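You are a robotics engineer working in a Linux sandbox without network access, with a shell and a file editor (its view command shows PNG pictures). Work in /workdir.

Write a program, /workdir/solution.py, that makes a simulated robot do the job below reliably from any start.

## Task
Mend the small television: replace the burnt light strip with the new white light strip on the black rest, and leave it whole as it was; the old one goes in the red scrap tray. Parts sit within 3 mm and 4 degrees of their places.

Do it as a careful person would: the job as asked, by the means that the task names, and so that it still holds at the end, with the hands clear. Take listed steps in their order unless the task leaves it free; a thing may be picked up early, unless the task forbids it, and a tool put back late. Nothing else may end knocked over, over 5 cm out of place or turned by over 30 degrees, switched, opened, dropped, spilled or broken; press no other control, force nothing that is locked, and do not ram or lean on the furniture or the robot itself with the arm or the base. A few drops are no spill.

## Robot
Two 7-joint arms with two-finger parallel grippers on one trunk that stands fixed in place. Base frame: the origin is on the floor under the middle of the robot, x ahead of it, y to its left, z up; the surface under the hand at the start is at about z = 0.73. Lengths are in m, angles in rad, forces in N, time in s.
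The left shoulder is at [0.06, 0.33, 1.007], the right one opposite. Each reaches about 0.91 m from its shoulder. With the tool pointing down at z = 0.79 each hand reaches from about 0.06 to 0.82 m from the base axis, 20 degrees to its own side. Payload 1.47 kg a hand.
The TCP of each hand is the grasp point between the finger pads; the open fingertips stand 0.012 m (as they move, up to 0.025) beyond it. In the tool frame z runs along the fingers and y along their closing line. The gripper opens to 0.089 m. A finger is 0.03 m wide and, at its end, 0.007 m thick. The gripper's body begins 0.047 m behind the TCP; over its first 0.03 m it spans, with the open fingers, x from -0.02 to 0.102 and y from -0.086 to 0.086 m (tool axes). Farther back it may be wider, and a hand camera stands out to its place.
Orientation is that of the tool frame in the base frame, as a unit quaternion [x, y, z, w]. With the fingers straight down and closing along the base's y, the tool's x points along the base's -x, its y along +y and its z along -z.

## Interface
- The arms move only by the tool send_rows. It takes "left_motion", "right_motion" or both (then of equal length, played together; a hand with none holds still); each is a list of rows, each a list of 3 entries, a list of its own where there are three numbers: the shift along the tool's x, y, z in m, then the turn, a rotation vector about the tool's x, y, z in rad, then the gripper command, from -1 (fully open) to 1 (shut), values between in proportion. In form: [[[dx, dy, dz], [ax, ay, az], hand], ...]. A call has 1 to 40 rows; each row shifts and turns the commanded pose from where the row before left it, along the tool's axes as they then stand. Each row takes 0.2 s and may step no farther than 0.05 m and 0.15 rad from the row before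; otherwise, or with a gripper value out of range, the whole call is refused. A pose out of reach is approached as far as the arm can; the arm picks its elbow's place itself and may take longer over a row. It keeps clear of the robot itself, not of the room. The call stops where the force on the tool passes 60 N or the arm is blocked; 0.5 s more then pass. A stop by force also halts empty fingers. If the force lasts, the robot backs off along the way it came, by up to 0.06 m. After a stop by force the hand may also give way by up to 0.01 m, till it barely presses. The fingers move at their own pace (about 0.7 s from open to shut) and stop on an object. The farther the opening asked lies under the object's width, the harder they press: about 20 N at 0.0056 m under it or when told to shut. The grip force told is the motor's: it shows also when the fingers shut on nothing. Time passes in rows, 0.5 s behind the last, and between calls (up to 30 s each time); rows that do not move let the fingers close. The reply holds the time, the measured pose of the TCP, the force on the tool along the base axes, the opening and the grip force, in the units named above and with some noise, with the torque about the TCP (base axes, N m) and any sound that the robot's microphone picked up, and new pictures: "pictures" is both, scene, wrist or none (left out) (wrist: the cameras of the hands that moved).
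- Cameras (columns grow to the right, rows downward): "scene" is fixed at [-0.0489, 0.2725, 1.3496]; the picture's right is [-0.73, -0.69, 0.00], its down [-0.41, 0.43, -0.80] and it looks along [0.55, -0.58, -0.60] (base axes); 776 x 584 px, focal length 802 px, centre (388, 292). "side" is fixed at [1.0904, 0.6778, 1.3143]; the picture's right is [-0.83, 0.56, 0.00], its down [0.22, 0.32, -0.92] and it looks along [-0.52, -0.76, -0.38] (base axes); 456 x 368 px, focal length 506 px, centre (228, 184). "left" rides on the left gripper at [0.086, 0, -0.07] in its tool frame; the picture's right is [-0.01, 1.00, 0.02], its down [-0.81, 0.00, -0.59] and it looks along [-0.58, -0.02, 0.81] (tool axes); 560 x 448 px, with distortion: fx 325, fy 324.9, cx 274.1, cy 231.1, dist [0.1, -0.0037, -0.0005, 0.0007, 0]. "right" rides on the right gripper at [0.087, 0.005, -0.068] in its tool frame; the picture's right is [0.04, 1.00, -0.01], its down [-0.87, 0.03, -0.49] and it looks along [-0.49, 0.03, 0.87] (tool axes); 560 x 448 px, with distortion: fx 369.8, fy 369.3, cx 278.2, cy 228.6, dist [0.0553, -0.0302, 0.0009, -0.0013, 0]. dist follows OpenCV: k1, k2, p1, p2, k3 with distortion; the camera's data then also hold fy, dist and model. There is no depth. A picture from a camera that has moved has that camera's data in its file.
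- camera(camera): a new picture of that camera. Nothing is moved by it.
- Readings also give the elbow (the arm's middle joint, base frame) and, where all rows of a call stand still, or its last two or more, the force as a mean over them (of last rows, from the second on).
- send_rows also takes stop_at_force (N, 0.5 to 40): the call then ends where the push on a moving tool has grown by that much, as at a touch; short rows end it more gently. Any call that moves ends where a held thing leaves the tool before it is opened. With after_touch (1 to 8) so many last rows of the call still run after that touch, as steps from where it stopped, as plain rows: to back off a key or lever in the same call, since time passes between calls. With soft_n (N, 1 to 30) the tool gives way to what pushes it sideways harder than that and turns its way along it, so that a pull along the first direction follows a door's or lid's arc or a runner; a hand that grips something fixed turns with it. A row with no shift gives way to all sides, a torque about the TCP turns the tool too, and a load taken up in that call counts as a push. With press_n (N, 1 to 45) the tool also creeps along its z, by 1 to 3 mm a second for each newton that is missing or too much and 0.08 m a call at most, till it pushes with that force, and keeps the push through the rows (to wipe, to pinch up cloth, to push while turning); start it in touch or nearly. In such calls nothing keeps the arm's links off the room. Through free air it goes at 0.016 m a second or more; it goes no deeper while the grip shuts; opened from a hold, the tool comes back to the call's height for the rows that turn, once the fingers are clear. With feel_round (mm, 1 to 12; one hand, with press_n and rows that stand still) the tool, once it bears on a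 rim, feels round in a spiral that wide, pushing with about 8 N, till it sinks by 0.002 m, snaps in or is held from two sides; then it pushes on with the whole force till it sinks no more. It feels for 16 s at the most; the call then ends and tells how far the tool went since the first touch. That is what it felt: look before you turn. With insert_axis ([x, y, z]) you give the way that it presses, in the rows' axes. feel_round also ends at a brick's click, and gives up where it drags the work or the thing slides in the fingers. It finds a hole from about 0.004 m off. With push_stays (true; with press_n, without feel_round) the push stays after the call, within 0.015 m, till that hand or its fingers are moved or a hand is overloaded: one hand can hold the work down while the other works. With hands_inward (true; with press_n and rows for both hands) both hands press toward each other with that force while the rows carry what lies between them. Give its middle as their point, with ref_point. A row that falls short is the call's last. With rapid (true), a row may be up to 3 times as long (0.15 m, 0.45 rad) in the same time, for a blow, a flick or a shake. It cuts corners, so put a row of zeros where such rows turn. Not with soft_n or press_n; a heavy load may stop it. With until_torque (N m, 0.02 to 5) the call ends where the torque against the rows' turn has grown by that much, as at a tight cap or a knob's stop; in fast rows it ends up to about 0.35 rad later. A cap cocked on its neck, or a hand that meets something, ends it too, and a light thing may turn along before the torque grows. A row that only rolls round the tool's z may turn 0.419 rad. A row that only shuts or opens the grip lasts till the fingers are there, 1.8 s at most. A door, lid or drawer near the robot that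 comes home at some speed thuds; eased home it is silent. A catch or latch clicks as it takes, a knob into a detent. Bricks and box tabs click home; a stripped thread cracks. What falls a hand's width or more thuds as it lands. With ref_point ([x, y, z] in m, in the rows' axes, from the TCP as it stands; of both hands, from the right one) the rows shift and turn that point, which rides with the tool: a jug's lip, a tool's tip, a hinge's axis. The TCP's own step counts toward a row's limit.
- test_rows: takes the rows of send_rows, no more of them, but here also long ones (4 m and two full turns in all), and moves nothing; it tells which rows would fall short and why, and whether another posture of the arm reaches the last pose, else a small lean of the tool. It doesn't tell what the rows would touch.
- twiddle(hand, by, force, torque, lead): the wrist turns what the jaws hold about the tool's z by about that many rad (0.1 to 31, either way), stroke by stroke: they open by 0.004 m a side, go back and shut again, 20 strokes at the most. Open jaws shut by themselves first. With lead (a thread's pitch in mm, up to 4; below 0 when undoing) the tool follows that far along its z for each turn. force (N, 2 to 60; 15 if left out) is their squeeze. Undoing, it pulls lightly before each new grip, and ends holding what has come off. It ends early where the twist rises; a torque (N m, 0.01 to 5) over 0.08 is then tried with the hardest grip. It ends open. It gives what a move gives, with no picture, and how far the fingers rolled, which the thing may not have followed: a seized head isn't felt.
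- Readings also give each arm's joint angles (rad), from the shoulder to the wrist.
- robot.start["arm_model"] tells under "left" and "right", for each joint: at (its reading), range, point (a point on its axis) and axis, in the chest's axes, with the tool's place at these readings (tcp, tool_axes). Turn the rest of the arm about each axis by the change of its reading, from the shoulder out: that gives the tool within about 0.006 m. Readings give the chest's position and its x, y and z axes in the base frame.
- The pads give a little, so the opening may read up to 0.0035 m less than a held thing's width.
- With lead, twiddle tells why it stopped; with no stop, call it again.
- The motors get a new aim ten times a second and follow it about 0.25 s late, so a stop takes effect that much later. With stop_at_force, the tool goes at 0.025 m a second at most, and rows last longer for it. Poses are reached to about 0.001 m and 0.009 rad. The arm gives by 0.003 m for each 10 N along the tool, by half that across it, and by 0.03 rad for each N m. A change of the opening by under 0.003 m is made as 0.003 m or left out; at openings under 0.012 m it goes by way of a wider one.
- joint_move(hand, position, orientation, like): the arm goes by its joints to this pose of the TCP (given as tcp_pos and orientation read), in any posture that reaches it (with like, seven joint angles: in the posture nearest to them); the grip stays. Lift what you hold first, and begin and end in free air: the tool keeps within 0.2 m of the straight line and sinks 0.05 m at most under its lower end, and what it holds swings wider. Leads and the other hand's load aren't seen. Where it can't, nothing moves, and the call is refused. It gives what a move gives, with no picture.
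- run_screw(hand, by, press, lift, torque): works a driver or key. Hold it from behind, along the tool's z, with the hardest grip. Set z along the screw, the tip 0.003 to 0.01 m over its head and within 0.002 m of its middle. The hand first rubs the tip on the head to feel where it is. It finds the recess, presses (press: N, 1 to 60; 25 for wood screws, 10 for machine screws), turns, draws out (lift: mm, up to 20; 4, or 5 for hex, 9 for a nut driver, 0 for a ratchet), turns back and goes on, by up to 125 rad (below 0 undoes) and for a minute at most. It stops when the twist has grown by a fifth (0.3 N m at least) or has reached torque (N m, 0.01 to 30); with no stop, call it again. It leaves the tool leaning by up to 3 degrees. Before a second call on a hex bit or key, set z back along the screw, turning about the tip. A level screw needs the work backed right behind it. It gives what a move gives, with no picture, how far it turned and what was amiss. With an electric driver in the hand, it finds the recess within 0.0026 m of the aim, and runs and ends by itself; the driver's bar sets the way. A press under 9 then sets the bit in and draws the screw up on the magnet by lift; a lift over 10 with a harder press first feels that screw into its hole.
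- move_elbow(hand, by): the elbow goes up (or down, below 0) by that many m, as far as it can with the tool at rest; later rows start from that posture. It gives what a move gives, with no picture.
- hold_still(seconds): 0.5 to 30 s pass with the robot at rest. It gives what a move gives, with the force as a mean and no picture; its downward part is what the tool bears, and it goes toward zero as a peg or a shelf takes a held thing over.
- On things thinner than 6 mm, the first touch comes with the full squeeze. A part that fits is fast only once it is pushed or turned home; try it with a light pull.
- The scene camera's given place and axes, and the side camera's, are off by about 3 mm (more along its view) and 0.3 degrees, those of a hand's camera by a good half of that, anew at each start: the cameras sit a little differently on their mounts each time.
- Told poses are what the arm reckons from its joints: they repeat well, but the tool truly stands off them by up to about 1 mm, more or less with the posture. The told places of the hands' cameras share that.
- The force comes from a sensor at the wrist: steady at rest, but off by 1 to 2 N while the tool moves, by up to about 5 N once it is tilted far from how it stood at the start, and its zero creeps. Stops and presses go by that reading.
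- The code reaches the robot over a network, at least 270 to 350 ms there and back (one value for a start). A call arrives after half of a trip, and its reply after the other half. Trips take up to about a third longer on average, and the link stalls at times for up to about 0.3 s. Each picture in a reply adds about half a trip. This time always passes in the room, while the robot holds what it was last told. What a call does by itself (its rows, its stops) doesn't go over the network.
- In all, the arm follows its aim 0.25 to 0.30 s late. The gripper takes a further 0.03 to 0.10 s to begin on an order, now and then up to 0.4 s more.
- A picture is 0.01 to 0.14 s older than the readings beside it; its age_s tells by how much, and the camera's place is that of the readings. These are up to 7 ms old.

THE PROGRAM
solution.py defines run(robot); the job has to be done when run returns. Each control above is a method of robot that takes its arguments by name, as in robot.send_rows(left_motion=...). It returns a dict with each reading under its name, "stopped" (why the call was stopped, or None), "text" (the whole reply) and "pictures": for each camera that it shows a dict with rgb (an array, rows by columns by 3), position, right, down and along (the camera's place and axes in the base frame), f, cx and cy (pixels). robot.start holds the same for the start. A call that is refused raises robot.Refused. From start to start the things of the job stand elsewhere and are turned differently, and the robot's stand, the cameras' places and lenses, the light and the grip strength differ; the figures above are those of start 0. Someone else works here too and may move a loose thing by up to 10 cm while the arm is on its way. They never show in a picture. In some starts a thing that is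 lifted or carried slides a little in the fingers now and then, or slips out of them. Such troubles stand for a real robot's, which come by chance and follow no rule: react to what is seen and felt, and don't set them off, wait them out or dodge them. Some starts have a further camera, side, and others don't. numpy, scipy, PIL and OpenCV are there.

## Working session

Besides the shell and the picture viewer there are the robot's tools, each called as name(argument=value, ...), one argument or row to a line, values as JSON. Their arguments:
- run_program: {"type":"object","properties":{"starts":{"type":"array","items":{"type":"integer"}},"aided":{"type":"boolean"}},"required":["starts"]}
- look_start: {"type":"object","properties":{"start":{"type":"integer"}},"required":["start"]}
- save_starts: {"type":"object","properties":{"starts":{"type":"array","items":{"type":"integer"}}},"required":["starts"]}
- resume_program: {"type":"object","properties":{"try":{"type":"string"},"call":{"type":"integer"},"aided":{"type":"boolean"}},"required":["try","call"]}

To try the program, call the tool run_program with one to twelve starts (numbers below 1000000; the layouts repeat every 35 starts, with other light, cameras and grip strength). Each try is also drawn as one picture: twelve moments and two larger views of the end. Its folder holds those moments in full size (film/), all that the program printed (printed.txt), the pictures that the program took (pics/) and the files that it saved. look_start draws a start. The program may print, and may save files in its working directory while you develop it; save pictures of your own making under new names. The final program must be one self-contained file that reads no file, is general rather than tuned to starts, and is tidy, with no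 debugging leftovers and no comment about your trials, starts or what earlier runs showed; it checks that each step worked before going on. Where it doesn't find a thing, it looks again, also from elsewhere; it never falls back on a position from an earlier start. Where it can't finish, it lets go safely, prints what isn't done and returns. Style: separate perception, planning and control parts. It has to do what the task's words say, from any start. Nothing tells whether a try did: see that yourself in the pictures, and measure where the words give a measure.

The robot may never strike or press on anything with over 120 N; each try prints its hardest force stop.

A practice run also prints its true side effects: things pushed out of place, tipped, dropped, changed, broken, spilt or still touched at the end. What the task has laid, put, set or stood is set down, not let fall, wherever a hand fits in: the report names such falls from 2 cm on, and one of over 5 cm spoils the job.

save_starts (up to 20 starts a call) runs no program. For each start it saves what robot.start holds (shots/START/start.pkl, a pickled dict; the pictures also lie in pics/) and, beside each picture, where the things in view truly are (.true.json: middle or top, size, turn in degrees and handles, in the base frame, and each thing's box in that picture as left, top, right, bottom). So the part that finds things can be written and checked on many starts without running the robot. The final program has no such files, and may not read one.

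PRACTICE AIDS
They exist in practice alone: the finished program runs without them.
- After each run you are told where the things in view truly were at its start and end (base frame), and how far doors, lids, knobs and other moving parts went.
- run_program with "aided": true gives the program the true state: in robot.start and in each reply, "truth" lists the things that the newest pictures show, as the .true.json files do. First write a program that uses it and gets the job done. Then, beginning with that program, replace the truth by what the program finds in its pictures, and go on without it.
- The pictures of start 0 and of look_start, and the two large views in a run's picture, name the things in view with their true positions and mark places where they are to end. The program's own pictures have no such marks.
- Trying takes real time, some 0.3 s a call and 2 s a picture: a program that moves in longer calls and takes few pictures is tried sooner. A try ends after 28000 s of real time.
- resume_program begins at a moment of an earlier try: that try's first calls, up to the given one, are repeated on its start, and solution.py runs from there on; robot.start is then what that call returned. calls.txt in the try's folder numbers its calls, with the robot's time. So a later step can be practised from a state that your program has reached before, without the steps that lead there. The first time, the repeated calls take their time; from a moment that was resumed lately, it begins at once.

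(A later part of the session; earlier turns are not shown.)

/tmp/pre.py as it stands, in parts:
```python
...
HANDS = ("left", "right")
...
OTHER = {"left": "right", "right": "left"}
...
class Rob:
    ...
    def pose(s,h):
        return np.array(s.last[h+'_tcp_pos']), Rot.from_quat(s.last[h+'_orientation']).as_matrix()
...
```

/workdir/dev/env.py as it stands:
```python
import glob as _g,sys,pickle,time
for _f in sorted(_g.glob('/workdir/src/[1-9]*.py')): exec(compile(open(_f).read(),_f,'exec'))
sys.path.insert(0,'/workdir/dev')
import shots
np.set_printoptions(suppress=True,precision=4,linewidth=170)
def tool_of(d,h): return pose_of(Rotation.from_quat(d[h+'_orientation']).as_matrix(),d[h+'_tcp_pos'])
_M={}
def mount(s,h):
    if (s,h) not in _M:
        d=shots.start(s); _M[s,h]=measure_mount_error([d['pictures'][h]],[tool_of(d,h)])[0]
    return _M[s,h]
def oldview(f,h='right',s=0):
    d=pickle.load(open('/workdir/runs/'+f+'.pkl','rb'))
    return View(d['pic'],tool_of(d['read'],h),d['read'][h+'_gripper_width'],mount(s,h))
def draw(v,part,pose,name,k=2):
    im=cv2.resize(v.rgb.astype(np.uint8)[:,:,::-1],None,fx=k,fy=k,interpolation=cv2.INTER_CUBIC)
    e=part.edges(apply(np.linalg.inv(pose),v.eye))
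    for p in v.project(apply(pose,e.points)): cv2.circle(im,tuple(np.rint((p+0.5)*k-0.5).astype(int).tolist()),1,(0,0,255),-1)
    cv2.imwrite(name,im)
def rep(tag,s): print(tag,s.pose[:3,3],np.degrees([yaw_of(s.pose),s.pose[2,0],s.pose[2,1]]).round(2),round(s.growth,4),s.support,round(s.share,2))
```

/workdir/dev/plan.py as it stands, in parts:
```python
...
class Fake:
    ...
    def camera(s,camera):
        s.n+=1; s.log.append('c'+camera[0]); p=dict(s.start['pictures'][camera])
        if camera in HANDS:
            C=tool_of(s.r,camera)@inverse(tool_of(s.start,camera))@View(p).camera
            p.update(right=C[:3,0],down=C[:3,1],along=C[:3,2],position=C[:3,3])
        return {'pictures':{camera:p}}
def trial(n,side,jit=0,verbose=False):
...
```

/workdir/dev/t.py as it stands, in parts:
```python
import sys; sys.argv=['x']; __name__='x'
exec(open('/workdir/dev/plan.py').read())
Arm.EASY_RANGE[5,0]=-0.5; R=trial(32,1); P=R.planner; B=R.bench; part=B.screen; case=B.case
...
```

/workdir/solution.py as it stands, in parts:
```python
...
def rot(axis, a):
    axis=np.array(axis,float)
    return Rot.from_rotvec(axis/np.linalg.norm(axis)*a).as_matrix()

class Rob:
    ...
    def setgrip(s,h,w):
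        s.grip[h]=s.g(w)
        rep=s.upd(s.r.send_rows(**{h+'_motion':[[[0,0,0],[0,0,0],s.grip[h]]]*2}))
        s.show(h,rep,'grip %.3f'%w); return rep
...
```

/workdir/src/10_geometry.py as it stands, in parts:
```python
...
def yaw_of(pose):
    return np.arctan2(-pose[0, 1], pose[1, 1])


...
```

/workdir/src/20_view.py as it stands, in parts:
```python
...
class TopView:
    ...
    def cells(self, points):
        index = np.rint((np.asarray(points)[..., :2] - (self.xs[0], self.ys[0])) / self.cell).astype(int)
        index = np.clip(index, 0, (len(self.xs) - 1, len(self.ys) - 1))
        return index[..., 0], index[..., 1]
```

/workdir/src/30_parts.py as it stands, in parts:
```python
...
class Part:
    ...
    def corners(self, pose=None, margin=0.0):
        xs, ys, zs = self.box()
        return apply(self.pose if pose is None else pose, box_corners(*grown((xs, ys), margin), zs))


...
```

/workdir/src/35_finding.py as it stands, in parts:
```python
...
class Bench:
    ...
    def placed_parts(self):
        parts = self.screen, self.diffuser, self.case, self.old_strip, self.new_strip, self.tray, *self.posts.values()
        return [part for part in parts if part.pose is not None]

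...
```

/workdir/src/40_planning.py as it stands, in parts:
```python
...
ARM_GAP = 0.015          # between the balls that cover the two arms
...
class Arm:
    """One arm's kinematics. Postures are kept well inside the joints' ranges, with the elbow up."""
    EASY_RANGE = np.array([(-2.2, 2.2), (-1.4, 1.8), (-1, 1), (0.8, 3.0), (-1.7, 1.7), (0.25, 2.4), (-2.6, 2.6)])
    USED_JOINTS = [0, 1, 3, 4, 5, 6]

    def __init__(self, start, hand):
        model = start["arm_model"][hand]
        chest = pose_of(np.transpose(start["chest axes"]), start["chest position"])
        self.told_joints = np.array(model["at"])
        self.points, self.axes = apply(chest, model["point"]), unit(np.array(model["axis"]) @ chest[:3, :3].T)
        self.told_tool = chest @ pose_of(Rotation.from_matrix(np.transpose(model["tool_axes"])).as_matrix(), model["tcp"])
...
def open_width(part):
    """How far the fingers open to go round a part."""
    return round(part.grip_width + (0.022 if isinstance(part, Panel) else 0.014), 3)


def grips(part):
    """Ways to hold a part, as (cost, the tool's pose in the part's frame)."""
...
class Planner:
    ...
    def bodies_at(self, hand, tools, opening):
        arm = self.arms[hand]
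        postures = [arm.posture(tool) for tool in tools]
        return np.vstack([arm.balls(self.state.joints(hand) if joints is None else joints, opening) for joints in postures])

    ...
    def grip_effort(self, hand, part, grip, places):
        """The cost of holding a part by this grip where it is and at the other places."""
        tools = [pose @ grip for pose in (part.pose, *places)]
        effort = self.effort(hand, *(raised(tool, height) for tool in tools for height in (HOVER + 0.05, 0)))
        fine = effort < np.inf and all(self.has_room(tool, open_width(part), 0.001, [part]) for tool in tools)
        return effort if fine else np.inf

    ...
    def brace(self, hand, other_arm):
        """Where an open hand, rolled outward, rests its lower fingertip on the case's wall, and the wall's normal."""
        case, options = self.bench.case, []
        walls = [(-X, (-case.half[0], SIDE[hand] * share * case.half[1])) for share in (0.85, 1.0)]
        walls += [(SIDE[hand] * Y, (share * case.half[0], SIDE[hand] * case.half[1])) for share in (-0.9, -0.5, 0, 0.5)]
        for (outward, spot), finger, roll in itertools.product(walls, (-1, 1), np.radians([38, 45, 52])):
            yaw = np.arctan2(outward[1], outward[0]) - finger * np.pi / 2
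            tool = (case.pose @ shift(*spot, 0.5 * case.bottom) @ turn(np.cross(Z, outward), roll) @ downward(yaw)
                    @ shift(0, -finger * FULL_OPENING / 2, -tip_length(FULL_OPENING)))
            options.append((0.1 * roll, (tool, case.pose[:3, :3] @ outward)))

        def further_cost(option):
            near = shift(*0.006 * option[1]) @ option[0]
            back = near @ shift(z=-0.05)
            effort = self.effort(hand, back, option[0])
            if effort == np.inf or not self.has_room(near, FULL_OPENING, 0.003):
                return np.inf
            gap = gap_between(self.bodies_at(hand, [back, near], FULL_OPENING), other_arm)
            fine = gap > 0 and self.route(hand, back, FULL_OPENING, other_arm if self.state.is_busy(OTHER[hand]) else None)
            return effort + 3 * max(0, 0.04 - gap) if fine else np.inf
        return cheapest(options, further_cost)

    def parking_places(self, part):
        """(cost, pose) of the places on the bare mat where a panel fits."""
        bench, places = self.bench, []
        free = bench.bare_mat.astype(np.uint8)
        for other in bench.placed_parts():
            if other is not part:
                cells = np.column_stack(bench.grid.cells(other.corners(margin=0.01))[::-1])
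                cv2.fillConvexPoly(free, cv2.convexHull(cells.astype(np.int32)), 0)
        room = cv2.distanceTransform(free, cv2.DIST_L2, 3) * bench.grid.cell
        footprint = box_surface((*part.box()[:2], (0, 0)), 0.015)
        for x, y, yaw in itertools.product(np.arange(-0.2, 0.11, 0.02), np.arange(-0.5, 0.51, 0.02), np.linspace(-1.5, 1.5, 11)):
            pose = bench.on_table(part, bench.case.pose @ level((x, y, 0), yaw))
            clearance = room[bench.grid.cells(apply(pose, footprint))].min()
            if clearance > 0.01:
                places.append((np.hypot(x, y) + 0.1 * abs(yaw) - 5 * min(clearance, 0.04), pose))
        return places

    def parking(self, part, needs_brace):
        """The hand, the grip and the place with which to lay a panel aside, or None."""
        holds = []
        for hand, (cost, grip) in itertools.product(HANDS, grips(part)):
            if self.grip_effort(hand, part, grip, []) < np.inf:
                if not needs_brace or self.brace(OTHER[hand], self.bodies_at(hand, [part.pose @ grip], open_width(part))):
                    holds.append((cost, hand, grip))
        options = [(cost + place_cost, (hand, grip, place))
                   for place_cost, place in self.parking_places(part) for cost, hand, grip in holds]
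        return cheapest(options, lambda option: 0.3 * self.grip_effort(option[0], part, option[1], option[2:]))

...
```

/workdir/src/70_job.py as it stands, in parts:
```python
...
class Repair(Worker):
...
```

View /workdir/pics/m.png

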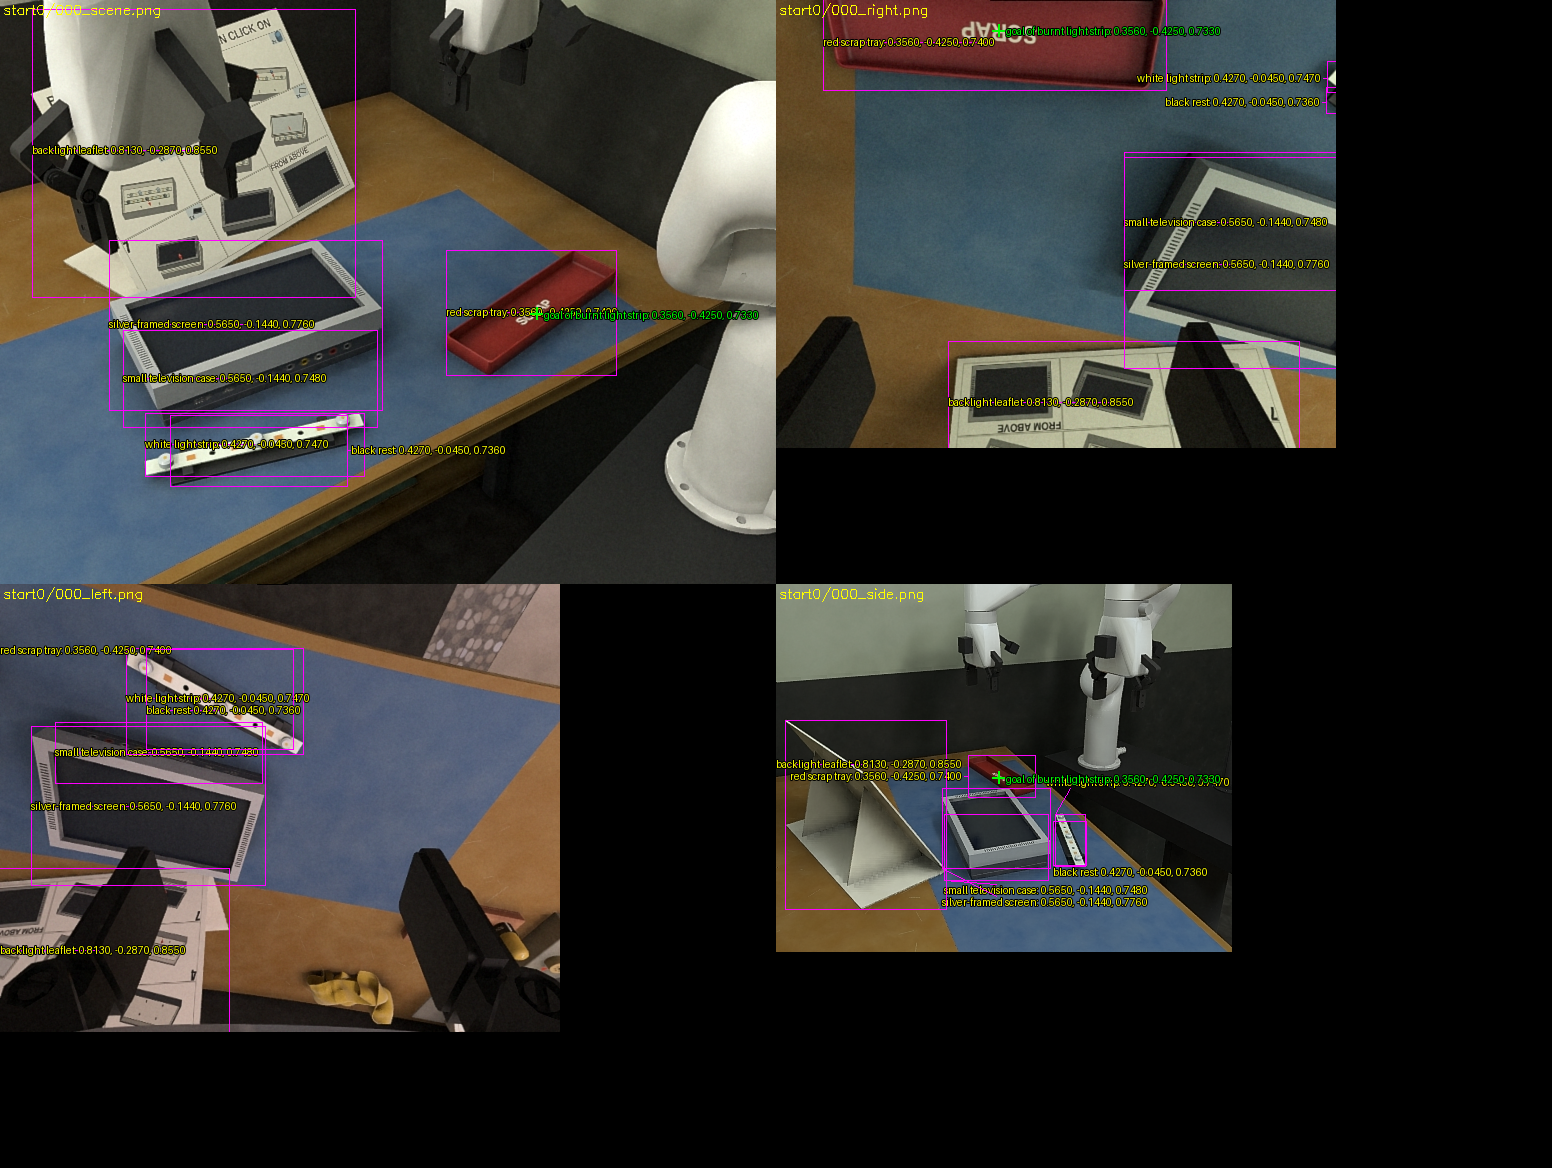

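```bash
cd /workdir && python - <<'E'
import re
def sub(f,a,b):
    s=open(f).read(); assert s.count(a)==1,(f,a,s.count(a)); open(f,'w').write(s.replace(a,b))
f='src/40_planning.py'
sub(f,"(0.8, 3.0), (-1.7, 1.7), (0.25, 2.4), (-2.6, 2.6)","(0.7, 3.0), (-1.7, 1.7), (-0.3, 2.4), (-2.6, 2.6)")
sub(f,"np.radians([38, 45, 52])","np.radians([38, 45, 52, 58])")
sub(f,"fine = gap > 0 and self.route","fine = gap > ARM_GAP and self.route")
sub(f,"""                if not needs_brace or self.brace(OTHER[hand], self.bodies_at(hand, [part.pose @ grip], open_width(part))):
                    holds.append((cost, hand, grip))""","""                body = self.bodies_at(hand, [part.pose @ grip], open_width(part))
                margins = (m for m in (0.02, 0.005) if not needs_brace or self.brace(OTHER[hand], body + (0, 0, 0, m)))
                holds += [(cost - 5 * margin, hand, grip) for margin in itertools.islice(margins, 1)]""")
sub(f,"np.linspace(-1.5, 1.5, 11)","np.linspace(-0.6, 0.6, 7)")
sub('dev/plan.py',"p.update(right=","p.update(rgb=np.full_like(p['rgb'],100),right=")
E
cat > dev/sub.py <<'E'
def sub(f,a,b):
    f='/workdir/'+f
    s=open(f).read(); assert s.count(a)==1,(f,a,s.count(a)); open(f,'w').write(s.replace(a,b))
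E
export OMP_NUM_THREADS=1 OPENBLAS_NUM_THREADS=1; (python dev/plan.py $(seq 0 17) > /tmp/a.txt 2>&1 &) ; time python dev/plan.py $(seq 18 34) > /tmp/b.txt 2>&1; sleep 20; cat /tmp/a.txt /tmp/b.txt
```

```text
0 1 n5 t9 cpu4 jl jl jr TROUBLE take off the screen: no hand can take the screen
1 1 n115 t205 cpu6 jl jl jr jr [R 90/0] jl jl park(-0.00 0.34 0) jr [R 90/0] jr jr [R -90/0] [R -90/0] jr jr [R -90/0] [R -90/0] [R -90/0] [R -90/0]
2 1 n112 t202 cpu7 jl jl jr [L -90/0] jr park(-0.02 0.30 0) [L -90/0] jl [L -90/0] [L -90/0] [L -90/-8] jr jl [L -90/0] [L -90/0] [L -90/0]
3 1 n116 t211 cpu7 jl jr jl [L -90/0] jr park(0.02 0.32 0) [L -90/0] jr jr [L -90/0] [L -90/0] jl [L 90/0] jr jl jr [R -90/0] [R -90/0] [R -90/0]
4 1 n120 t214 cpu7 jl jr jl [L -90/0] jr jr park(0.02 0.30 0) [L -90/0] jl jl [L -90/0] [L -90/0] jr jl [L 90/0] gap -0.009 jl [R -90/0] [R -90/0] [R -90/0]
5 1 n58 t116 cpu7 jl jr jl [L -90/0] jr park(0.02 0.30 0) [L -90/0] jr jr [L -90/0] [L -90/0] TROUBLE put the burnt strip in the scrap tray: the right hand can't make way
6 1 n17 t37 cpu6 jl jr [L -90/0] TROUBLE take off the screen: the right hand can't make way
7 1 n64 t128 cpu8 jr jr jl [L -90/0] jr jr park(-0.08 0.30 11) [L -90/0] jl [L -90/0] jr [R 90/0] TROUBLE put the burnt strip in the scrap tray: the right hand can't make way
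8 1 n12 t23 cpu6 jl jr jr [L 90/0] TROUBLE take off the screen: no hand can hold the case
9 1 n5 t8 cpu1 jl jl TROUBLE take off the screen: no hand can take the screen
10 1 n63 t129 cpu8 jr jl jr [L -90/0] jr park(-0.04 0.34 0) [L -90/0] jl [L -90/-8] jr [R -90/0] TROUBLE put the burnt strip in the scrap tray: the right hand can't make way
11 1 n5 t9 cpu3 jl jr TROUBLE take off the screen: no hand can take the screen
12 1 n5 t9 cpu2 jl jl jr TROUBLE take off the screen: no hand can take the screen
13 1 n4 t6 cpu3 jl jr TROUBLE take off the screen: no hand can take the screen
14 1 n4 t6 cpu1 jl jr TROUBLE take off the screen: no hand can take the screen
15 1 n5 t9 cpu1 jl jr TROUBLE take off the screen: no hand can take the screen
16 1 n115 t211 cpu10 jl jr jr jl [L -90/0] jr jr park(-0.00 0.30 0) [L -90/0] jl jr [R -90/0] [R -90/0] jl jl [R -90/0] [R -90/0] [R -90/0] [R -90/0]
17 1 n4 t6 cpu1 jl jr TROUBLE take off the screen: no hand can take the screen
18 1 n117 t209 cpu7 jl jl jr [R 90/0] jl jl park(0.02 -0.30 0) [R 90/0] jr [R 90/0] [R 90/0] jr jl [L -90/0] jr jl [L -90/0] [L -90/0] [L -90/0]
19 1 n6 t12 cpu2 jr jl jr TROUBLE take off the screen: no hand can take the screen
20 1 n119 t212 cpu7 jl jr jr [R 90/0] jl jl park(-0.00 0.30 0) jr [R 90/0] jr jr [R 90/0] [R 90/0] jr jl [L 90/0] jr [L 90/0] [L 90/0] jr [R -90/0]
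21 1 n5 t9 cpu3 jl jr TROUBLE take off the screen: no hand can take the screen
22 1 n63 t127 cpu8 jr jl jl jr jl [L -90/0] jr jr park(0.04 0.30 0) [L -90/0] jl [L -90/0] [L -90/0] TROUBLE put the burnt strip in the scrap tray: the right hand can't make way
23 1 n5 t9 cpu2 jl jl jr TROUBLE take off the screen: no hand can take the screen
24 1 n5 t8 cpu1 jl jl TROUBLE take off the screen: no hand can take the screen
25 1 n118 t211 cpu6 jr jl jr jl [L -90/0] jr park(0.02 0.30 0) [L -90/0] jl jl [L -90/0] [L -90/0] jl [L 90/0] jr jl [L 90/0] [L 90/0] [L 90/0]
26 1 n61 t120 cpu6 jl jr jr [R 90/0] jl jl park(0.04 -0.28 0) [R 90/0] jl jl [L -90/0] [L -90/0] TROUBLE put the burnt strip in the scrap tray: the right hand can't make way
27 1 n5 t9 cpu2 jl jl jr TROUBLE take off the screen: no hand can take the screen
28 1 n61 t120 cpu8 jl jr jl [L -90/0] jr jr park(0.02 0.30 0) [L -90/0] jl jl [R 90/0] [R 90/0] TROUBLE put the burnt strip in the scrap tray: the right hand can't make way
29 1 n124 t229 cpu11 jl jr jr [R 90/0] jl jl park(-0.10 0.30 34) jr jl [L 90/0] jr jr jl [L 90/0] jr [R -90/0] jr jl [L 90/0] jr [L 90/0] [L 90/0] jr [R -90/0]
30 1 n5 t9 cpu2 jl jl jr TROUBLE take off the screen: no hand can take the screen
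31 1 n58 t115 cpu6 jl jl [L -90/0] park(-0.02 0.28 0) [L -90/0] jl [L -90/0] [L -90/0] TROUBLE put the burnt strip in the scrap tray: the right hand can't make way
32 1 n6 t12 cpu3 jr jl jl jr TROUBLE take off the screen: no hand can take the screen
33 1 n58 t115 cpu6 jr jl [L -90/0] jr park(-0.04 0.30 0) [L -90/0] [L -90/0] [L -90/0] TROUBLE put the burnt strip in the scrap tray: the right hand can't make way
34 1 n5 t9 cpu3 jl jr TROUBLE take off the screen: no hand can take the screen
real	1m34.862s
user	1m32.399s
sys	0m1.269s
```

```bash
cd /workdir && cat > dev/t.py <<'E'
import sys; A=[int(x) for x in sys.argv[1:]]; sys.argv=['x']; __name__='x'
exec(open('/workdir/dev/plan.py').read())
_s=Repair.steps; Repair.steps=lambda s:_s(s)[:2]
ims=[]
for n in A:
    R=trial(n,1); P=R.planner; B=R.bench; part=B.screen; case=B.case
    print('   TV',case.pose[:2,3],np.degrees(yaw_of(case.pose)).round(),'places',len(P.parking_places(part)),end=' ')
    for hand,(c,g) in itertools.product(HANDS,grips(part)):
        e=P.grip_effort(hand,part,g,[])
        if e<np.inf:
            body=P.bodies_at(hand,[part.pose@g],open_width(part))
            print(hand[0],c,np.degrees(yaw_of(g)),[int(bool(P.brace(OTHER[hand],body+(0,0,0,m)))) for m in (0.02,0.005,-0.01)],end='; ')
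    print()
    im=np.dstack([B.bare_mat*200]*3).astype(np.uint8)
    for p in B.placed_parts(): cv2.fillConvexPoly(im,cv2.convexHull(np.column_stack(B.grid.cells(p.corners())[::-1]).astype(np.int32)),(0,0,255))
    im=np.ascontiguousarray(im[::-1,::-1][70:230]); cv2.putText(im,str(n),(5,20),0,0.6,(0,255,255)); ims.append(im)
while len(ims)%5: ims.append(ims[0]*0)
cv2.imwrite('pics/m.png',np.vstack([np.hstack(ims[i:i+5]) for i in range(0,len(ims),5)]))
E
export OMP_NUM_THREADS=1 OPENBLAS_NUM_THREADS=1; python dev/t.py $(seq 0 34)
```

```text
0 1 n5 t9 cpu1 jl jl jr
   TV [ 0.565 -0.144] -16.0 places 0 l 0.0 -90.0 [0, 1, 1]; l 0.0 90.0 [0, 0, 1]; r 0.0 -90.0 [0, 0, 1]; r 0.0 90.0 [0, 0, 1]; r 0.3 -90.0 [1, 1, 1]; r 0.3 90.0 [1, 1, 1]; 
1 1 n5 t9 cpu1 jl jl jr
   TV [ 0.639 -0.284] -8.0 places 201 r 0.0 -90.0 [0, 0, 1]; r 0.0 90.0 [0, 1, 1]; r 0.3 -90.0 [1, 1, 1]; r 0.3 90.0 [1, 1, 1]; 
2 1 n5 t9 cpu1 jl jl jr
   TV [0.643 0.061] -9.0 places 4 l 0.0 -90.0 [0, 1, 1]; l 0.0 90.0 [0, 0, 1]; r 0.0 -90.0 [0, 0, 1]; r 0.0 90.0 [0, 1, 1]; 
3 1 n4 t6 cpu0 jl jr
   TV [0.585 0.028] 8.0 places 10 l 0.0 -90.0 [1, 1, 1]; l 0.0 90.0 [0, 1, 1]; l 0.3 -90.0 [1, 1, 1]; l 0.3 90.0 [1, 1, 1]; r 0.0 -90.0 [0, 1, 1]; r 0.0 90.0 [1, 1, 1]; 
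4 1 n4 t6 cpu0 jl jr
   TV [0.553 0.081] 11.0 places 50 l 0.0 -90.0 [0, 1, 1]; l 0.0 90.0 [0, 0, 1]; l 0.3 -90.0 [1, 1, 1]; l 0.3 90.0 [1, 1, 1]; r 0.0 -90.0 [0, 0, 1]; r 0.0 90.0 [0, 1, 1]; 
5 1 n4 t6 cpu0 jl jr
   TV [ 0.576 -0.046] -13.0 places 5 l 0.0 -90.0 [1, 1, 1]; l 0.0 90.0 [0, 0, 1]; r 0.0 -90.0 [0, 0, 1]; r 0.0 90.0 [1, 1, 1]; r 0.3 -90.0 [1, 1, 1]; r 0.3 90.0 [1, 1, 1]; 
6 1 n5 t9 cpu2 jl jr
   TV [0.487 0.049] 1.0 places 1 l 0.0 -90.0 [1, 1, 1]; l 0.0 90.0 [0, 0, 1]; l 0.3 -90.0 [1, 1, 1]; l 0.3 90.0 [1, 1, 1]; r 0.0 -90.0 [0, 0, 1]; r 0.0 90.0 [1, 1, 1]; r 0.3 -90.0 [1, 1, 1]; r 0.3 90.0 [1, 1, 1]; 
7 1 n4 t6 cpu0 jr
   TV [ 0.563 -0.136] -11.0 places 21 l 0.0 -90.0 [0, 1, 1]; l 0.0 90.0 [0, 0, 1]; r 0.0 -90.0 [0, 0, 1]; r 0.0 90.0 [0, 0, 1]; r 0.3 -90.0 [1, 1, 1]; r 0.3 90.0 [1, 1, 1]; 
8 1 n5 t9 cpu1 jl jr
   TV [0.584 0.114] 17.0 places 93 l 0.0 -90.0 [0, 0, 1]; l 0.0 90.0 [0, 0, 0]; l 0.3 -90.0 [1, 1, 1]; l 0.3 90.0 [1, 1, 1]; r 0.0 -90.0 [0, 0, 1]; r 0.0 90.0 [0, 0, 1]; 
9 1 n5 t8 cpu0 jl jl
   TV [0.713 0.171] 18.0 places 0 l 0.0 -90.0 [0, 1, 1]; l 0.0 90.0 [0, 0, 0]; 
10 1 n6 t12 cpu2 jr jl jr
   TV [ 0.658 -0.046] -3.0 places 125 l 0.0 -90.0 [0, 1, 1]; l 0.0 90.0 [0, 0, 1]; r 0.0 -90.0 [0, 0, 1]; r 0.0 90.0 [0, 1, 1]; 
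11 1 n5 t9 cpu0 jl jr
   TV [0.625 0.103] -3.0 places 0 l 0.0 -90.0 [0, 0, 1]; l 0.0 90.0 [0, 0, 1]; l 0.3 -90.0 [1, 1, 1]; l 0.3 90.0 [1, 1, 1]; r 0.0 -90.0 [0, 0, 1]; r 0.0 90.0 [0, 1, 1]; 
12 1 n5 t9 cpu1 jl jl jr
   TV [0.722 0.12 ] 5.0 places 0 l 0.0 -90.0 [0, 1, 1]; l 0.0 90.0 [0, 0, 1]; 
13 1 n4 t6 cpu0 jl jr
   TV [0.523 0.181] 10.0 places 0 l 0.0 -90.0 [0, 0, 1]; l 0.0 90.0 [0, 0, 1]; l 0.3 -90.0 [1, 1, 1]; l 0.3 90.0 [1, 1, 1]; r 0.0 -90.0 [0, 0, 1]; r 0.0 90.0 [1, 1, 1]; 
14 1 n4 t6 cpu0 jl jr
   TV [ 0.739 -0.148] -8.0 places 15 r 0.0 -90.0 [0, 0, 0]; r 0.0 90.0 [0, 0, 1]; 
15 1 n5 t9 cpu1 jl jr
   TV [0.706 0.135] 32.0 places 48 l 0.0 -90.0 [0, 0, 0]; l 0.0 90.0 [0, 0, 0]; 
16 1 n4 t6 cpu0 jl jr
   TV [ 0.628 -0.162] -18.0 places 20 l 0.0 -90.0 [0, 1, 1]; l 0.0 90.0 [0, 0, 1]; r 0.0 -90.0 [0, 0, 1]; r 0.0 90.0 [0, 0, 1]; r 0.3 -90.0 [1, 1, 1]; r 0.3 90.0 [1, 1, 1]; 
17 1 n4 t6 cpu0 jl jr
   TV [ 0.692 -0.104] -8.0 places 0 r 0.0 -90.0 [0, 0, 1]; r 0.0 90.0 [0, 0, 1]; 
18 1 n5 t8 cpu0 jl jl
   TV [0.591 0.029] -4.0 places 2 l 0.0 -90.0 [0, 1, 1]; l 0.0 90.0 [0, 0, 1]; l 0.3 -90.0 [1, 1, 1]; l 0.3 90.0 [1, 1, 1]; r 0.0 -90.0 [0, 0, 1]; r 0.0 90.0 [0, 1, 1]; 
19 1 n6 t12 cpu1 jr jl jr
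   TV [0.678 0.132] 18.0 places 9 l 0.0 -90.0 [0, 0, 1]; l 0.0 90.0 [0, 0, 0]; 
20 1 n4 t6 cpu0 jl jr
   TV [ 0.572 -0.089] 5.0 places 50 l 0.0 -90.0 [0, 1, 1]; l 0.0 90.0 [0, 0, 1]; r 0.0 -90.0 [0, 0, 1]; r 0.0 90.0 [0, 1, 1]; r 0.3 -90.0 [1, 1, 1]; r 0.3 90.0 [1, 1, 1]; 
21 1 n5 t9 cpu1 jl jr
   TV [ 0.653 -0.002] -6.0 places 73 l 0.0 -90.0 [0, 0, 1]; l 0.0 90.0 [0, 0, 1]; r 0.0 -90.0 [0, 0, 1]; r 0.0 90.0 [0, 0, 1]; 
22 1 n6 t12 cpu1 jr jl jl jr
   TV [0.569 0.031] -2.0 places 37 l 0.0 -90.0 [0, 1, 1]; l 0.0 90.0 [0, 0, 1]; l 0.3 -90.0 [1, 1, 1]; l 0.3 90.0 [1, 1, 1]; r 0.0 -90.0 [0, 0, 1]; r 0.0 90.0 [0, 1, 1]; r 0.3 -90.0 [1, 1, 1]; r 0.3 90.0 [1, 1, 1]; 
23 1 n5 t9 cpu1 jl jl jr
   TV [ 0.693 -0.198] -19.0 places 0 r 0.0 -90.0 [0, 0, 0]; r 0.0 90.0 [0, 1, 1]; 
24 1 n5 t8 cpu1 jl jl
   TV [0.695 0.184] 33.0 places 79 l 0.0 -90.0 [0, 0, 0]; l 0.0 90.0 [0, 0, 0]; 
25 1 n5 t9 cpu1 jr jl jr
   TV [0.555 0.124] 11.0 places 3 l 0.0 -90.0 [0, 1, 1]; l 0.0 90.0 [0, 0, 1]; l 0.3 -90.0 [1, 1, 1]; l 0.3 90.0 [1, 1, 1]; r 0.0 -90.0 [0, 1, 1]; r 0.0 90.0 [1, 1, 1]; 
26 1 n5 t9 cpu1 jl jr
   TV [0.67  0.106] 13.0 places 22 l 0.0 -90.0 [0, 0, 1]; l 0.0 90.0 [0, 0, 0]; r 0.0 -90.0 [0, 0, 1]; r 0.0 90.0 [0, 1, 1]; 
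27 1 n5 t9 cpu1 jl jl jr
   TV [0.682 0.142] 12.0 places 9 l 0.0 -90.0 [0, 0, 1]; l 0.0 90.0 [0, 0, 1]; 
28 1 n4 t6 cpu0 jl jr
   TV [0.459 0.036] 12.0 places 53 l 0.0 -90.0 [0, 1, 1]; l 0.0 90.0 [0, 0, 1]; l 0.3 -90.0 [1, 1, 1]; l 0.3 90.0 [1, 1, 1]; r 0.0 -90.0 [0, 0, 1]; r 0.0 90.0 [0, 1, 1]; r 0.3 -90.0 [0, 1, 1]; r 0.3 90.0 [0, 1, 1]; 
29 1 n5 t9 cpu1 jl jr
   TV [0.631 0.009] 4.0 places 185 l 0.0 -90.0 [0, 0, 1]; l 0.0 90.0 [0, 0, 1]; r 0.0 -90.0 [0, 0, 1]; r 0.0 90.0 [0, 1, 1]; 
30 1 n5 t9 cpu1 jl jl jr
   TV [ 0.736 -0.178] -18.0 places 8 r 0.0 -90.0 [0, 0, 0]; r 0.0 90.0 [0, 0, 0]; 
31 1 n4 t7 cpu0 jl
   TV [0.569 0.086] 10.0 places 32 l 0.0 -90.0 [0, 0, 1]; l 0.0 90.0 [0, 0, 0]; l 0.3 -90.0 [1, 1, 1]; l 0.3 90.0 [0, 1, 1]; r 0.0 -90.0 [0, 0, 0]; r 0.0 90.0 [0, 0, 1]; 
32 1 n6 t12 cpu1 jr jl jl jr
   TV [ 0.6   -0.442] -41.0 places 220 r 0.0 -90.0 [0, 0, 0]; r 0.0 90.0 [0, 0, 0]; r 0.3 -90.0 [1, 1, 1]; r 0.3 90.0 [1, 1, 1]; 
33 1 n4 t4 cpu0 jr
   TV [ 0.533 -0.004] -5.0 places 6 l 0.0 -90.0 [0, 1, 1]; l 0.0 90.0 [0, 0, 1]; l 0.3 -90.0 [1, 1, 1]; l 0.3 90.0 [1, 1, 1]; r 0.0 -90.0 [0, 0, 1]; r 0.0 90.0 [0, 1, 1]; r 0.3 -90.0 [1, 1, 1]; r 0.3 90.0 [1, 1, 1]; 
34 1 n5 t9 cpu1 jl jr
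   TV [0.63  0.034] 13.0 places 0 l 0.0 -90.0 [0, 1, 1]; l 0.0 90.0 [0, 0, 1]; r 0.0 -90.0 [0, 0, 1]; r 0.0 90.0 [1, 1, 1]; 
```

View /workdir/pics/m.png

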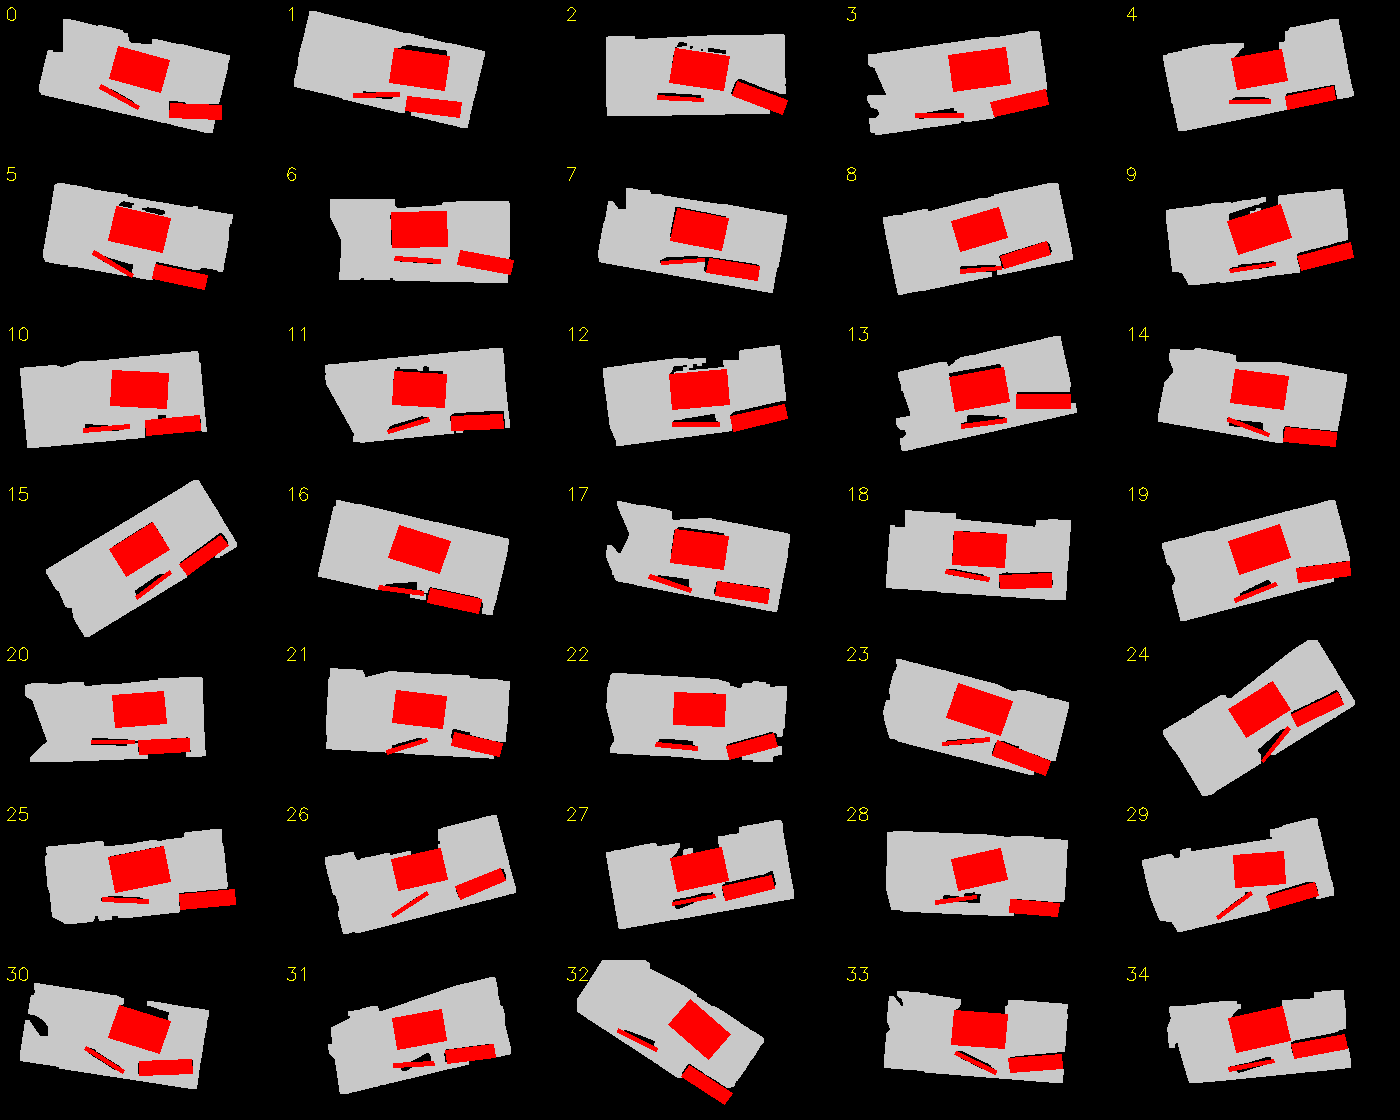

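```bash
cd /workdir && cat runs/007_start0/calls.txt | cut -c1-150 | head -50; tail -40 runs/007_start0/solution.py; cut -c1-220 runs/007_start0/printed.txt | head -50
```

```text
1 3.3 s joint_move
2 5.0 s send_rows
3 7.7 s joint_move
4 9.0 s send_rows
5 13.1 s send_rows
6 14.1 s send_rows
7 15.8 s send_rows
8 17.9 s send_rows
9 19.4 s send_rows
10 20.9 s send_rows
11 22.4 s send_rows
12 23.9 s send_rows
13 25.4 s send_rows
14 26.9 s send_rows
15 28.5 s send_rows
16 30.0 s send_rows
17 31.5 s send_rows
18 33.0 s send_rows
19 35.2 s send_rows
20 36.7 s send_rows
21 38.2 s send_rows
    return rep
def both(r,dl,dr,n=1,still=0,Rz=np.eye(3),**kw):
    m={}
    for h,d in(('left',dl),('right',dr)):
        _,R=r.pose(h); d=np.r_[d,0,0,0][:6]; m[h+'_motion']=[[(R.T@Rz@d[:3]/n).tolist(),(R.T@Rz@d[3:]/n).tolist(),r.grip[h]]]*n+[[[0,0,0],[0,0,0],r.grip[h]]]*still
    rep=r.upd(r.r.send_rows(**m,**kw)); L=r.last
    extra=[l[:200] for l in rep['text'].split('\n') if not l.startswith(('left_','right_','chest','time_s')) and 'joints allow' not in l]
    f=lambda k,n=1:(Rz.T@L[k]).round(n).tolist()
    print('B',f('left_tcp_pos',4),f('right_tcp_pos',4),'F',f('left_ft_force'),f('right_ft_force'),f('right_ft_torque',2),L['right_gripper_width'],extra)
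    return rep
def grab(r,h,p,R):
    r.setgrip(h,0.035)
    jm(r,h,p+[0,0,0.08],R)
    r.move(h,p+[0,0,0.028],R)
    r.move(h,p+[0,0,0.01],R,step=0.001,stop_at_force=3)
    q,_=r.pose(h)
    r.move(h,q+[0,0,0.0015],R)
    r.setgrip(h,0)

def run(robot):
    r=Rob(robot)
    tv=r.truth['silver-framed screen']; c=np.array(tv['centre']); yaw=np.radians(tv['yaw']+90); top=tv['foot_top_z'][1]; c[2]=top
    case=r.truth['small television case']; zt=case['foot_top_z'][0]
    Rz=rot([0,0,1],yaw); R=down(yaw+np.pi/2)
    R2=Rz@rot([1,0,0],-np.radians(35))@down(np.pi)
    cp=c+Rz@[-0.05,case['size'][0]/2+0.008,0]; cp[2]=zt+0.018
    p2=cp-R2@[0,-0.0445,0.0125]
    jm(r,'left',p2+Rz@[0,0.01,0.10],R2)
    grab(r,'right',c+Rz@[-(tv['size'][1]/2-0.007),0,0],R)
    r.move('left',p2,R2,step=0.02)
    f0=Rz.T@r.last['left_ft_force']
    for P in (3,7,12,18):
        for i in range(24):
            rep=both(r,[0,-0.0015,0],[0,0,0],1,2,Rz)
            if 'pop' in rep['text']: return
            if (Rz.T@r.last['left_ft_force']-f0)[1]>P: break
        for i in range(14):
            rep=both(r,[0,0,0],[0,0,0.0005],1,2,Rz)
            if 'pop' in rep['text']: return
        both(r,[0,0,0],[0,0,-0.007],4,2,Rz)
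jm->[ 0.5491 -0.018   0.8828] left t 3.3 p [0.549, -0.0179, 0.8827] F [0.1, 1.1, -0.5] T [-0.18, 0.01, 0.03] w 0.0889 0.0 []
    like [ 0.43  0.47  0.    1.75  0.76  0.97 -0.3 ] got [0.417, 0.475, 0.019, 1.747, 0.747, 0.967, -0.297]
grip 0.035 right t 5.0 p [0.4319, -0.3893, 1.0187] F [0.3, 0.1, 0.0] T [-0.01, 0.04, 0.01] w 0.0348 0.0 []
jm->[ 0.4919 -0.1231  0.87  ] right t 7.7 p [0.4919, -0.1232, 0.8698] F [-0.3, 0.2, 0.1] T [-0.03, -0.05, 0.01] w 0.0348 0.1 []
    like [ 0.45  0.15  0.    2.15 -0.    0.84  2.3 ] got [0.438, 0.155, 0.01, 2.149, -0.007, 0.84, 2.304]
move->[ 0.4919 -0.1231  0.818 ] right t 9.0 p [0.4924, -0.1222, 0.818] F [-0.2, 0.2, 0.5] T [-0.02, -0.03, 0.0] w 0.0348 0.0 []
move->[ 0.4919 -0.1231  0.8   ] right t 13.1 p [0.4918, -0.1235, 0.807] F [-0.3, 0.2, 1.1] T [-0.01, 0.0, 0.0] w 0.0348 0.0 ["stopped in row 16 (right hand): the force on the tool changed by as much as was asked; the com
move->[ 0.4918 -0.1235  0.8085] right t 14.1 p [0.4917, -0.1237, 0.8082] F [0.0, 0.1, 0.0] T [-0.02, 0.0, 0.0] w 0.0348 0.1 []
grip 0.000 right t 15.8 p [0.4916, -0.1236, 0.8082] F [-0.5, 0.4, 0.1] T [0.04, -0.03, -0.21] w 0.0136 20.2 []
move->[ 0.5464 -0.0276  0.7828] left t 17.9 p [0.5466, -0.0276, 0.7827] F [-0.2, 1.1, -0.1] T [-0.16, -0.03, 0.05] w 0.0889 0.0 []
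B [0.533, 0.1229, 0.7828] [0.5067, 0.0166, 0.8082] F [-0.7, 0.9, -0.3] [-0.2, 0.6, -0.1] [0.15, -0.08, -0.23] 0.0136 []
B [0.5322, 0.122, 0.7826] [0.5067, 0.0166, 0.8082] F [-0.4, 0.9, -0.2] [-0.6, -0.3, 0.1] [0.46, -0.17, -0.2] 0.0136 []
B [0.5327, 0.1206, 0.7826] [0.5067, 0.0166, 0.8082] F [-0.4, 0.8, -0.4] [-0.1, 0.3, -0.1] [0.08, -0.04, -0.29] 0.0136 []
B [0.5326, 0.1186, 0.7827] [0.5067, 0.0165, 0.8082] F [-0.4, 1.0, -0.5] [-0.7, -0.2, 0.2] [0.74, -0.13, -0.12] 0.0136 []
B [0.5329, 0.1168, 0.7817] [0.5067, 0.0165, 0.8082] F [0.1, 1.1, -0.3] [-0.2, 0.6, 0.1] [0.2, 0.02, -0.12] 0.0136 []
B [0.5326, 0.1161, 0.782] [0.5067, 0.0165, 0.8082] F [-0.1, 1.0, -0.6] [-0.7, -1.5, 1.4] [-0.21, 0.08, -0.39] 0.0136 []
B [0.5327, 0.1137, 0.782] [0.5067, 0.0165, 0.8082] F [-0.4, 1.1, 0.0] [-0.6, -0.9, 0.0] [0.77, -0.15, -0.11] 0.0136 []
B [0.5329, 0.1135, 0.7819] [0.5067, 0.0164, 0.8082] F [-1.4, 2.9, -0.2] [0.2, -0.0, -0.2] [0.22, 0.04, -0.09] 0.0136 []
B [0.5328, 0.1133, 0.7818] [0.5068, 0.0162, 0.8082] F [-1.1, 4.1, 0.0] [-0.4, -2.6, 1.5] [-0.2, 0.05, -0.38] 0.0136 []
B [0.5327, 0.1131, 0.7818] [0.5068, 0.0161, 0.8082] F [-0.9, 3.5, -0.1] [0.0, -2.0, 2.2] [-0.78, 0.15, -0.38] 0.0136 []
B [0.5326, 0.1126, 0.7818] [0.5071, 0.0155, 0.8084] F [-1.8, 4.0, 0.3] [1.9, -2.7, -4.5] [0.7, -0.07, -0.04] 0.0136 []
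B [0.5326, 0.1126, 0.7818] [0.5069, 0.0156, 0.8084] F [-1.7, 3.9, 0.3] [1.8, -3.1, -4.8] [0.67, -0.1, -0.09] 0.0136 []
B [0.5326, 0.1126, 0.7818] [0.5068, 0.0162, 0.8109] F [-1.4, 3.8, 0.0] [1.0, -2.8, -2.4] [-0.15, 0.16, -0.23] 0.0136 ['heard: pop']
```

```bash
cd /workdir && python - <<'E'
s=open('runs/007_start0/solution.py').read()
s=s.replace("R2=Rz@rot([1,0,0],-np.radians(35))","R2=Rz@rot([1,0,0],-np.radians(45))")
s=s.replace("p2=cp-R2@[0,-0.0445,0.0125]","p2=cp-R2@[0,0.007,0.025]; r.setgrip('left',0)")
s=s.replace("p2+Rz@[0,0.01,0.10]","p2+Rz@[0,0.05,0.10]")
open('solution.py','w').write(s)
E
```

```text
(no output)
```

run_program(
  starts=[0],
  aided=true,
)

```text
start 0: the program ran to its end; ended at 69 s after 42 calls; force stops 0; side effects: bl screen is still touched; bl pan is still touched; picture: runs/016_start0/film.png
truly, at the start (base frame, m): small television case middle [0.565, -0.144, 0.748], turned -106.0 degrees; white light strip middle [0.427, -0.045, 0.747], turned -119.0 degrees; silver-framed screen middle [0.565, -0.144, 0.776], turned -106.0 degrees; scrap top [0.356, -0.425, 0.733], turned -92.0 degrees; red scrap tray middle [0.356, -0.425, 0.74], turned -92.0 degrees; black rest middle [0.427, -0.045, 0.736], turned -119.0 degrees; backlight leaflet middle [0.813, -0.287, 0.855], turned -84.0 degrees
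truly, at the end (base frame, m): small television case middle [0.564, -0.147, 0.748], turned -106.0 degrees; white light strip middle [0.427, -0.045, 0.747], turned -119.0 degrees; silver-framed screen middle [0.565, -0.146, 0.777], turned -106.0 degrees; scrap top [0.356, -0.425, 0.733], turned -92.0 degrees; black rest middle [0.427, -0.045, 0.736], turned -119.0 degrees; red scrap tray middle [0.356, -0.425, 0.74], turned -92.0 degrees; backlight leaflet middle [0.813, -0.287, 0.855], turned -84.0 degrees
.8081] F [-1.1, 4.3, -0.7] [1.5, -3.8, 0.1] [-0.26, -0.0, -0.38] 0.0136 []
B [0.5325, 0.1637, 0.7598] [0.5061, 0.0157, 0.8081] F [-1.1, 4.2, -0.8] [0.9, -3.9, 0.1] [-0.29, -0.04, -0.38] 0.0136 []
B [0.5325, 0.1634, 0.7598] [0.5061, 0.0154, 0.8082] F [-1.9, 4.2, -0.1] [0.4, -3.0, -2.7] [0.66, -0.11, -0.13] 0.0136 []
B [0.5327, 0.1636, 0.7597] [0.5062, 0.0154, 0.8082] F [-1.9, 4.4, -0.5] [-0.2, -3.0, -3.1] [0.16, 0.0, -0.07] 0.0136 []
B [0.5328, 0.1637, 0.76] [0.5063, 0.0156, 0.8087] F [-1.5, 4.5, -0.3] [0.5, -4.4, -3.6] [-0.0, 0.01, -0.25] 0.0136 []
B [0.5328, 0.1638, 0.76] [0.5063, 0.0157, 0.8087] F [-1.4, 4.5, -0.5] [0.6, -4.3, -3.6] [-0.09, 0.04, -0.33] 0.0136 []
B [0.533, 0.1634, 0.7601] [0.5065, 0.0154, 0.8091] F [-1.7, 4.5, 0.4] [2.0, -2.5, -5.5] [-0.23, 0.11, -0.27] 0.0136 []
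B [0.533, 0.1634, 0.7602] [0.5066, 0.0154, 0.8092] F [-1.8, 4.5, 0.2] [1.9, -2.8, -5.5] [-0.04, 0.13, -0.17] 0.0136 []
B [0.5331, 0.1632, 0.7603] [0.5067, 0.0153, 0.8099] F [-1.4, 4.2, 0.4] [2.2, -2.8, -6.1] [-0.12, 0.2, -0.19] 0.0136 []
B [0.5332, 0.1632, 0.7603] [0.5067, 0.0153, 0.81] F [-1.4, 4.2, 0.5] [2.0, -2.6, -10.6] [-0.31, 0.16, -0.23] 0.0136 []
B [0.5333, 0.1633, 0.7605] [0.5068, 0.0155, 0.8104] F [-1.3, 4.3, 0.8] [1.2, -3.7, -11.3] [0.05, 0.14, -0.18] 0.0136 []
B [0.5334, 0.1641, 0.7592] [0.5062, 0.0161, 0.8081] F [0.5, 4.1, -2.3] [-3.5, -5.3, -1.6] [-0.44, -0.06, -0.35] 0.0136 []
B [0.5334, 0.1641, 0.7592] [0.5063, 0.0162, 0.8081] F [-0.4, 5.8, -1.2] [-2.9, -5.3, -2.1] [-0.18, -0.02, -0.32] 0.0136 []
B [0.5336, 0.1639, 0.7592] [0.5065, 0.0159, 0.8081] F [-1.0, 7.9, -0.9] [-2.5, -5.4, -2.7] [-0.02, 0.07, -0.14] 0.0136 []
B [0.5341, 0.1633, 0.7593] [0.507, 0.0157, 0.8085] F [-1.6, 9.1, -0.6] [-2.0, -6.6, -2.6] [0.02, 0.09, -0.12] 0.0136 []
B [0.5341, 0.1632, 0.7593] [0.5072, 0.0155, 0.8085] F [-1.5, 9.1, -0.4] [-1.3, -5.7, -3.3] [-0.08, 0.07, -0.11] 0.0136 []
B [0.5341, 0.163, 0.7593] [0.5073, 0.0152, 0.8086] F [-1.4, 8.9, -0.3] [-1.3, -5.7, -4.2] [-0.3, -0.17, -0.18] 0.0136 []
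B [0.5342, 0.163, 0.7593] [0.5073, 0.0149, 0.8086] F [-0.9, 8.4, -0.8] [-1.3, -6.0, -3.7] [-0.39, -0.04, -0.25] 0.0136 []
B [0.5342, 0.1629, 0.7593] [0.5073, 0.0149, 0.8086] F [-1.3, 8.6, -0.5] [-0.5, -6.9, -6.4] [0.14, -0.2, -0.13] 0.0136 []
B [0.5343, 0.1629, 0.7593] [0.5073, 0.0149, 0.8086] F [-0.9, 8.5, -0.8] [-1.0, -7.4, -5.3] [-0.16, -0.18, -0.14] 0.0136 []
B [0.5342, 0.1626, 0.7593] [0.5078, 0.0156, 0.8106] F [-1.0, 8.5, -0.8] [-0.8, -5.3, -3.0] [-0.17, 0.18, -0.23] 0.0136 ['heard: pop']
```

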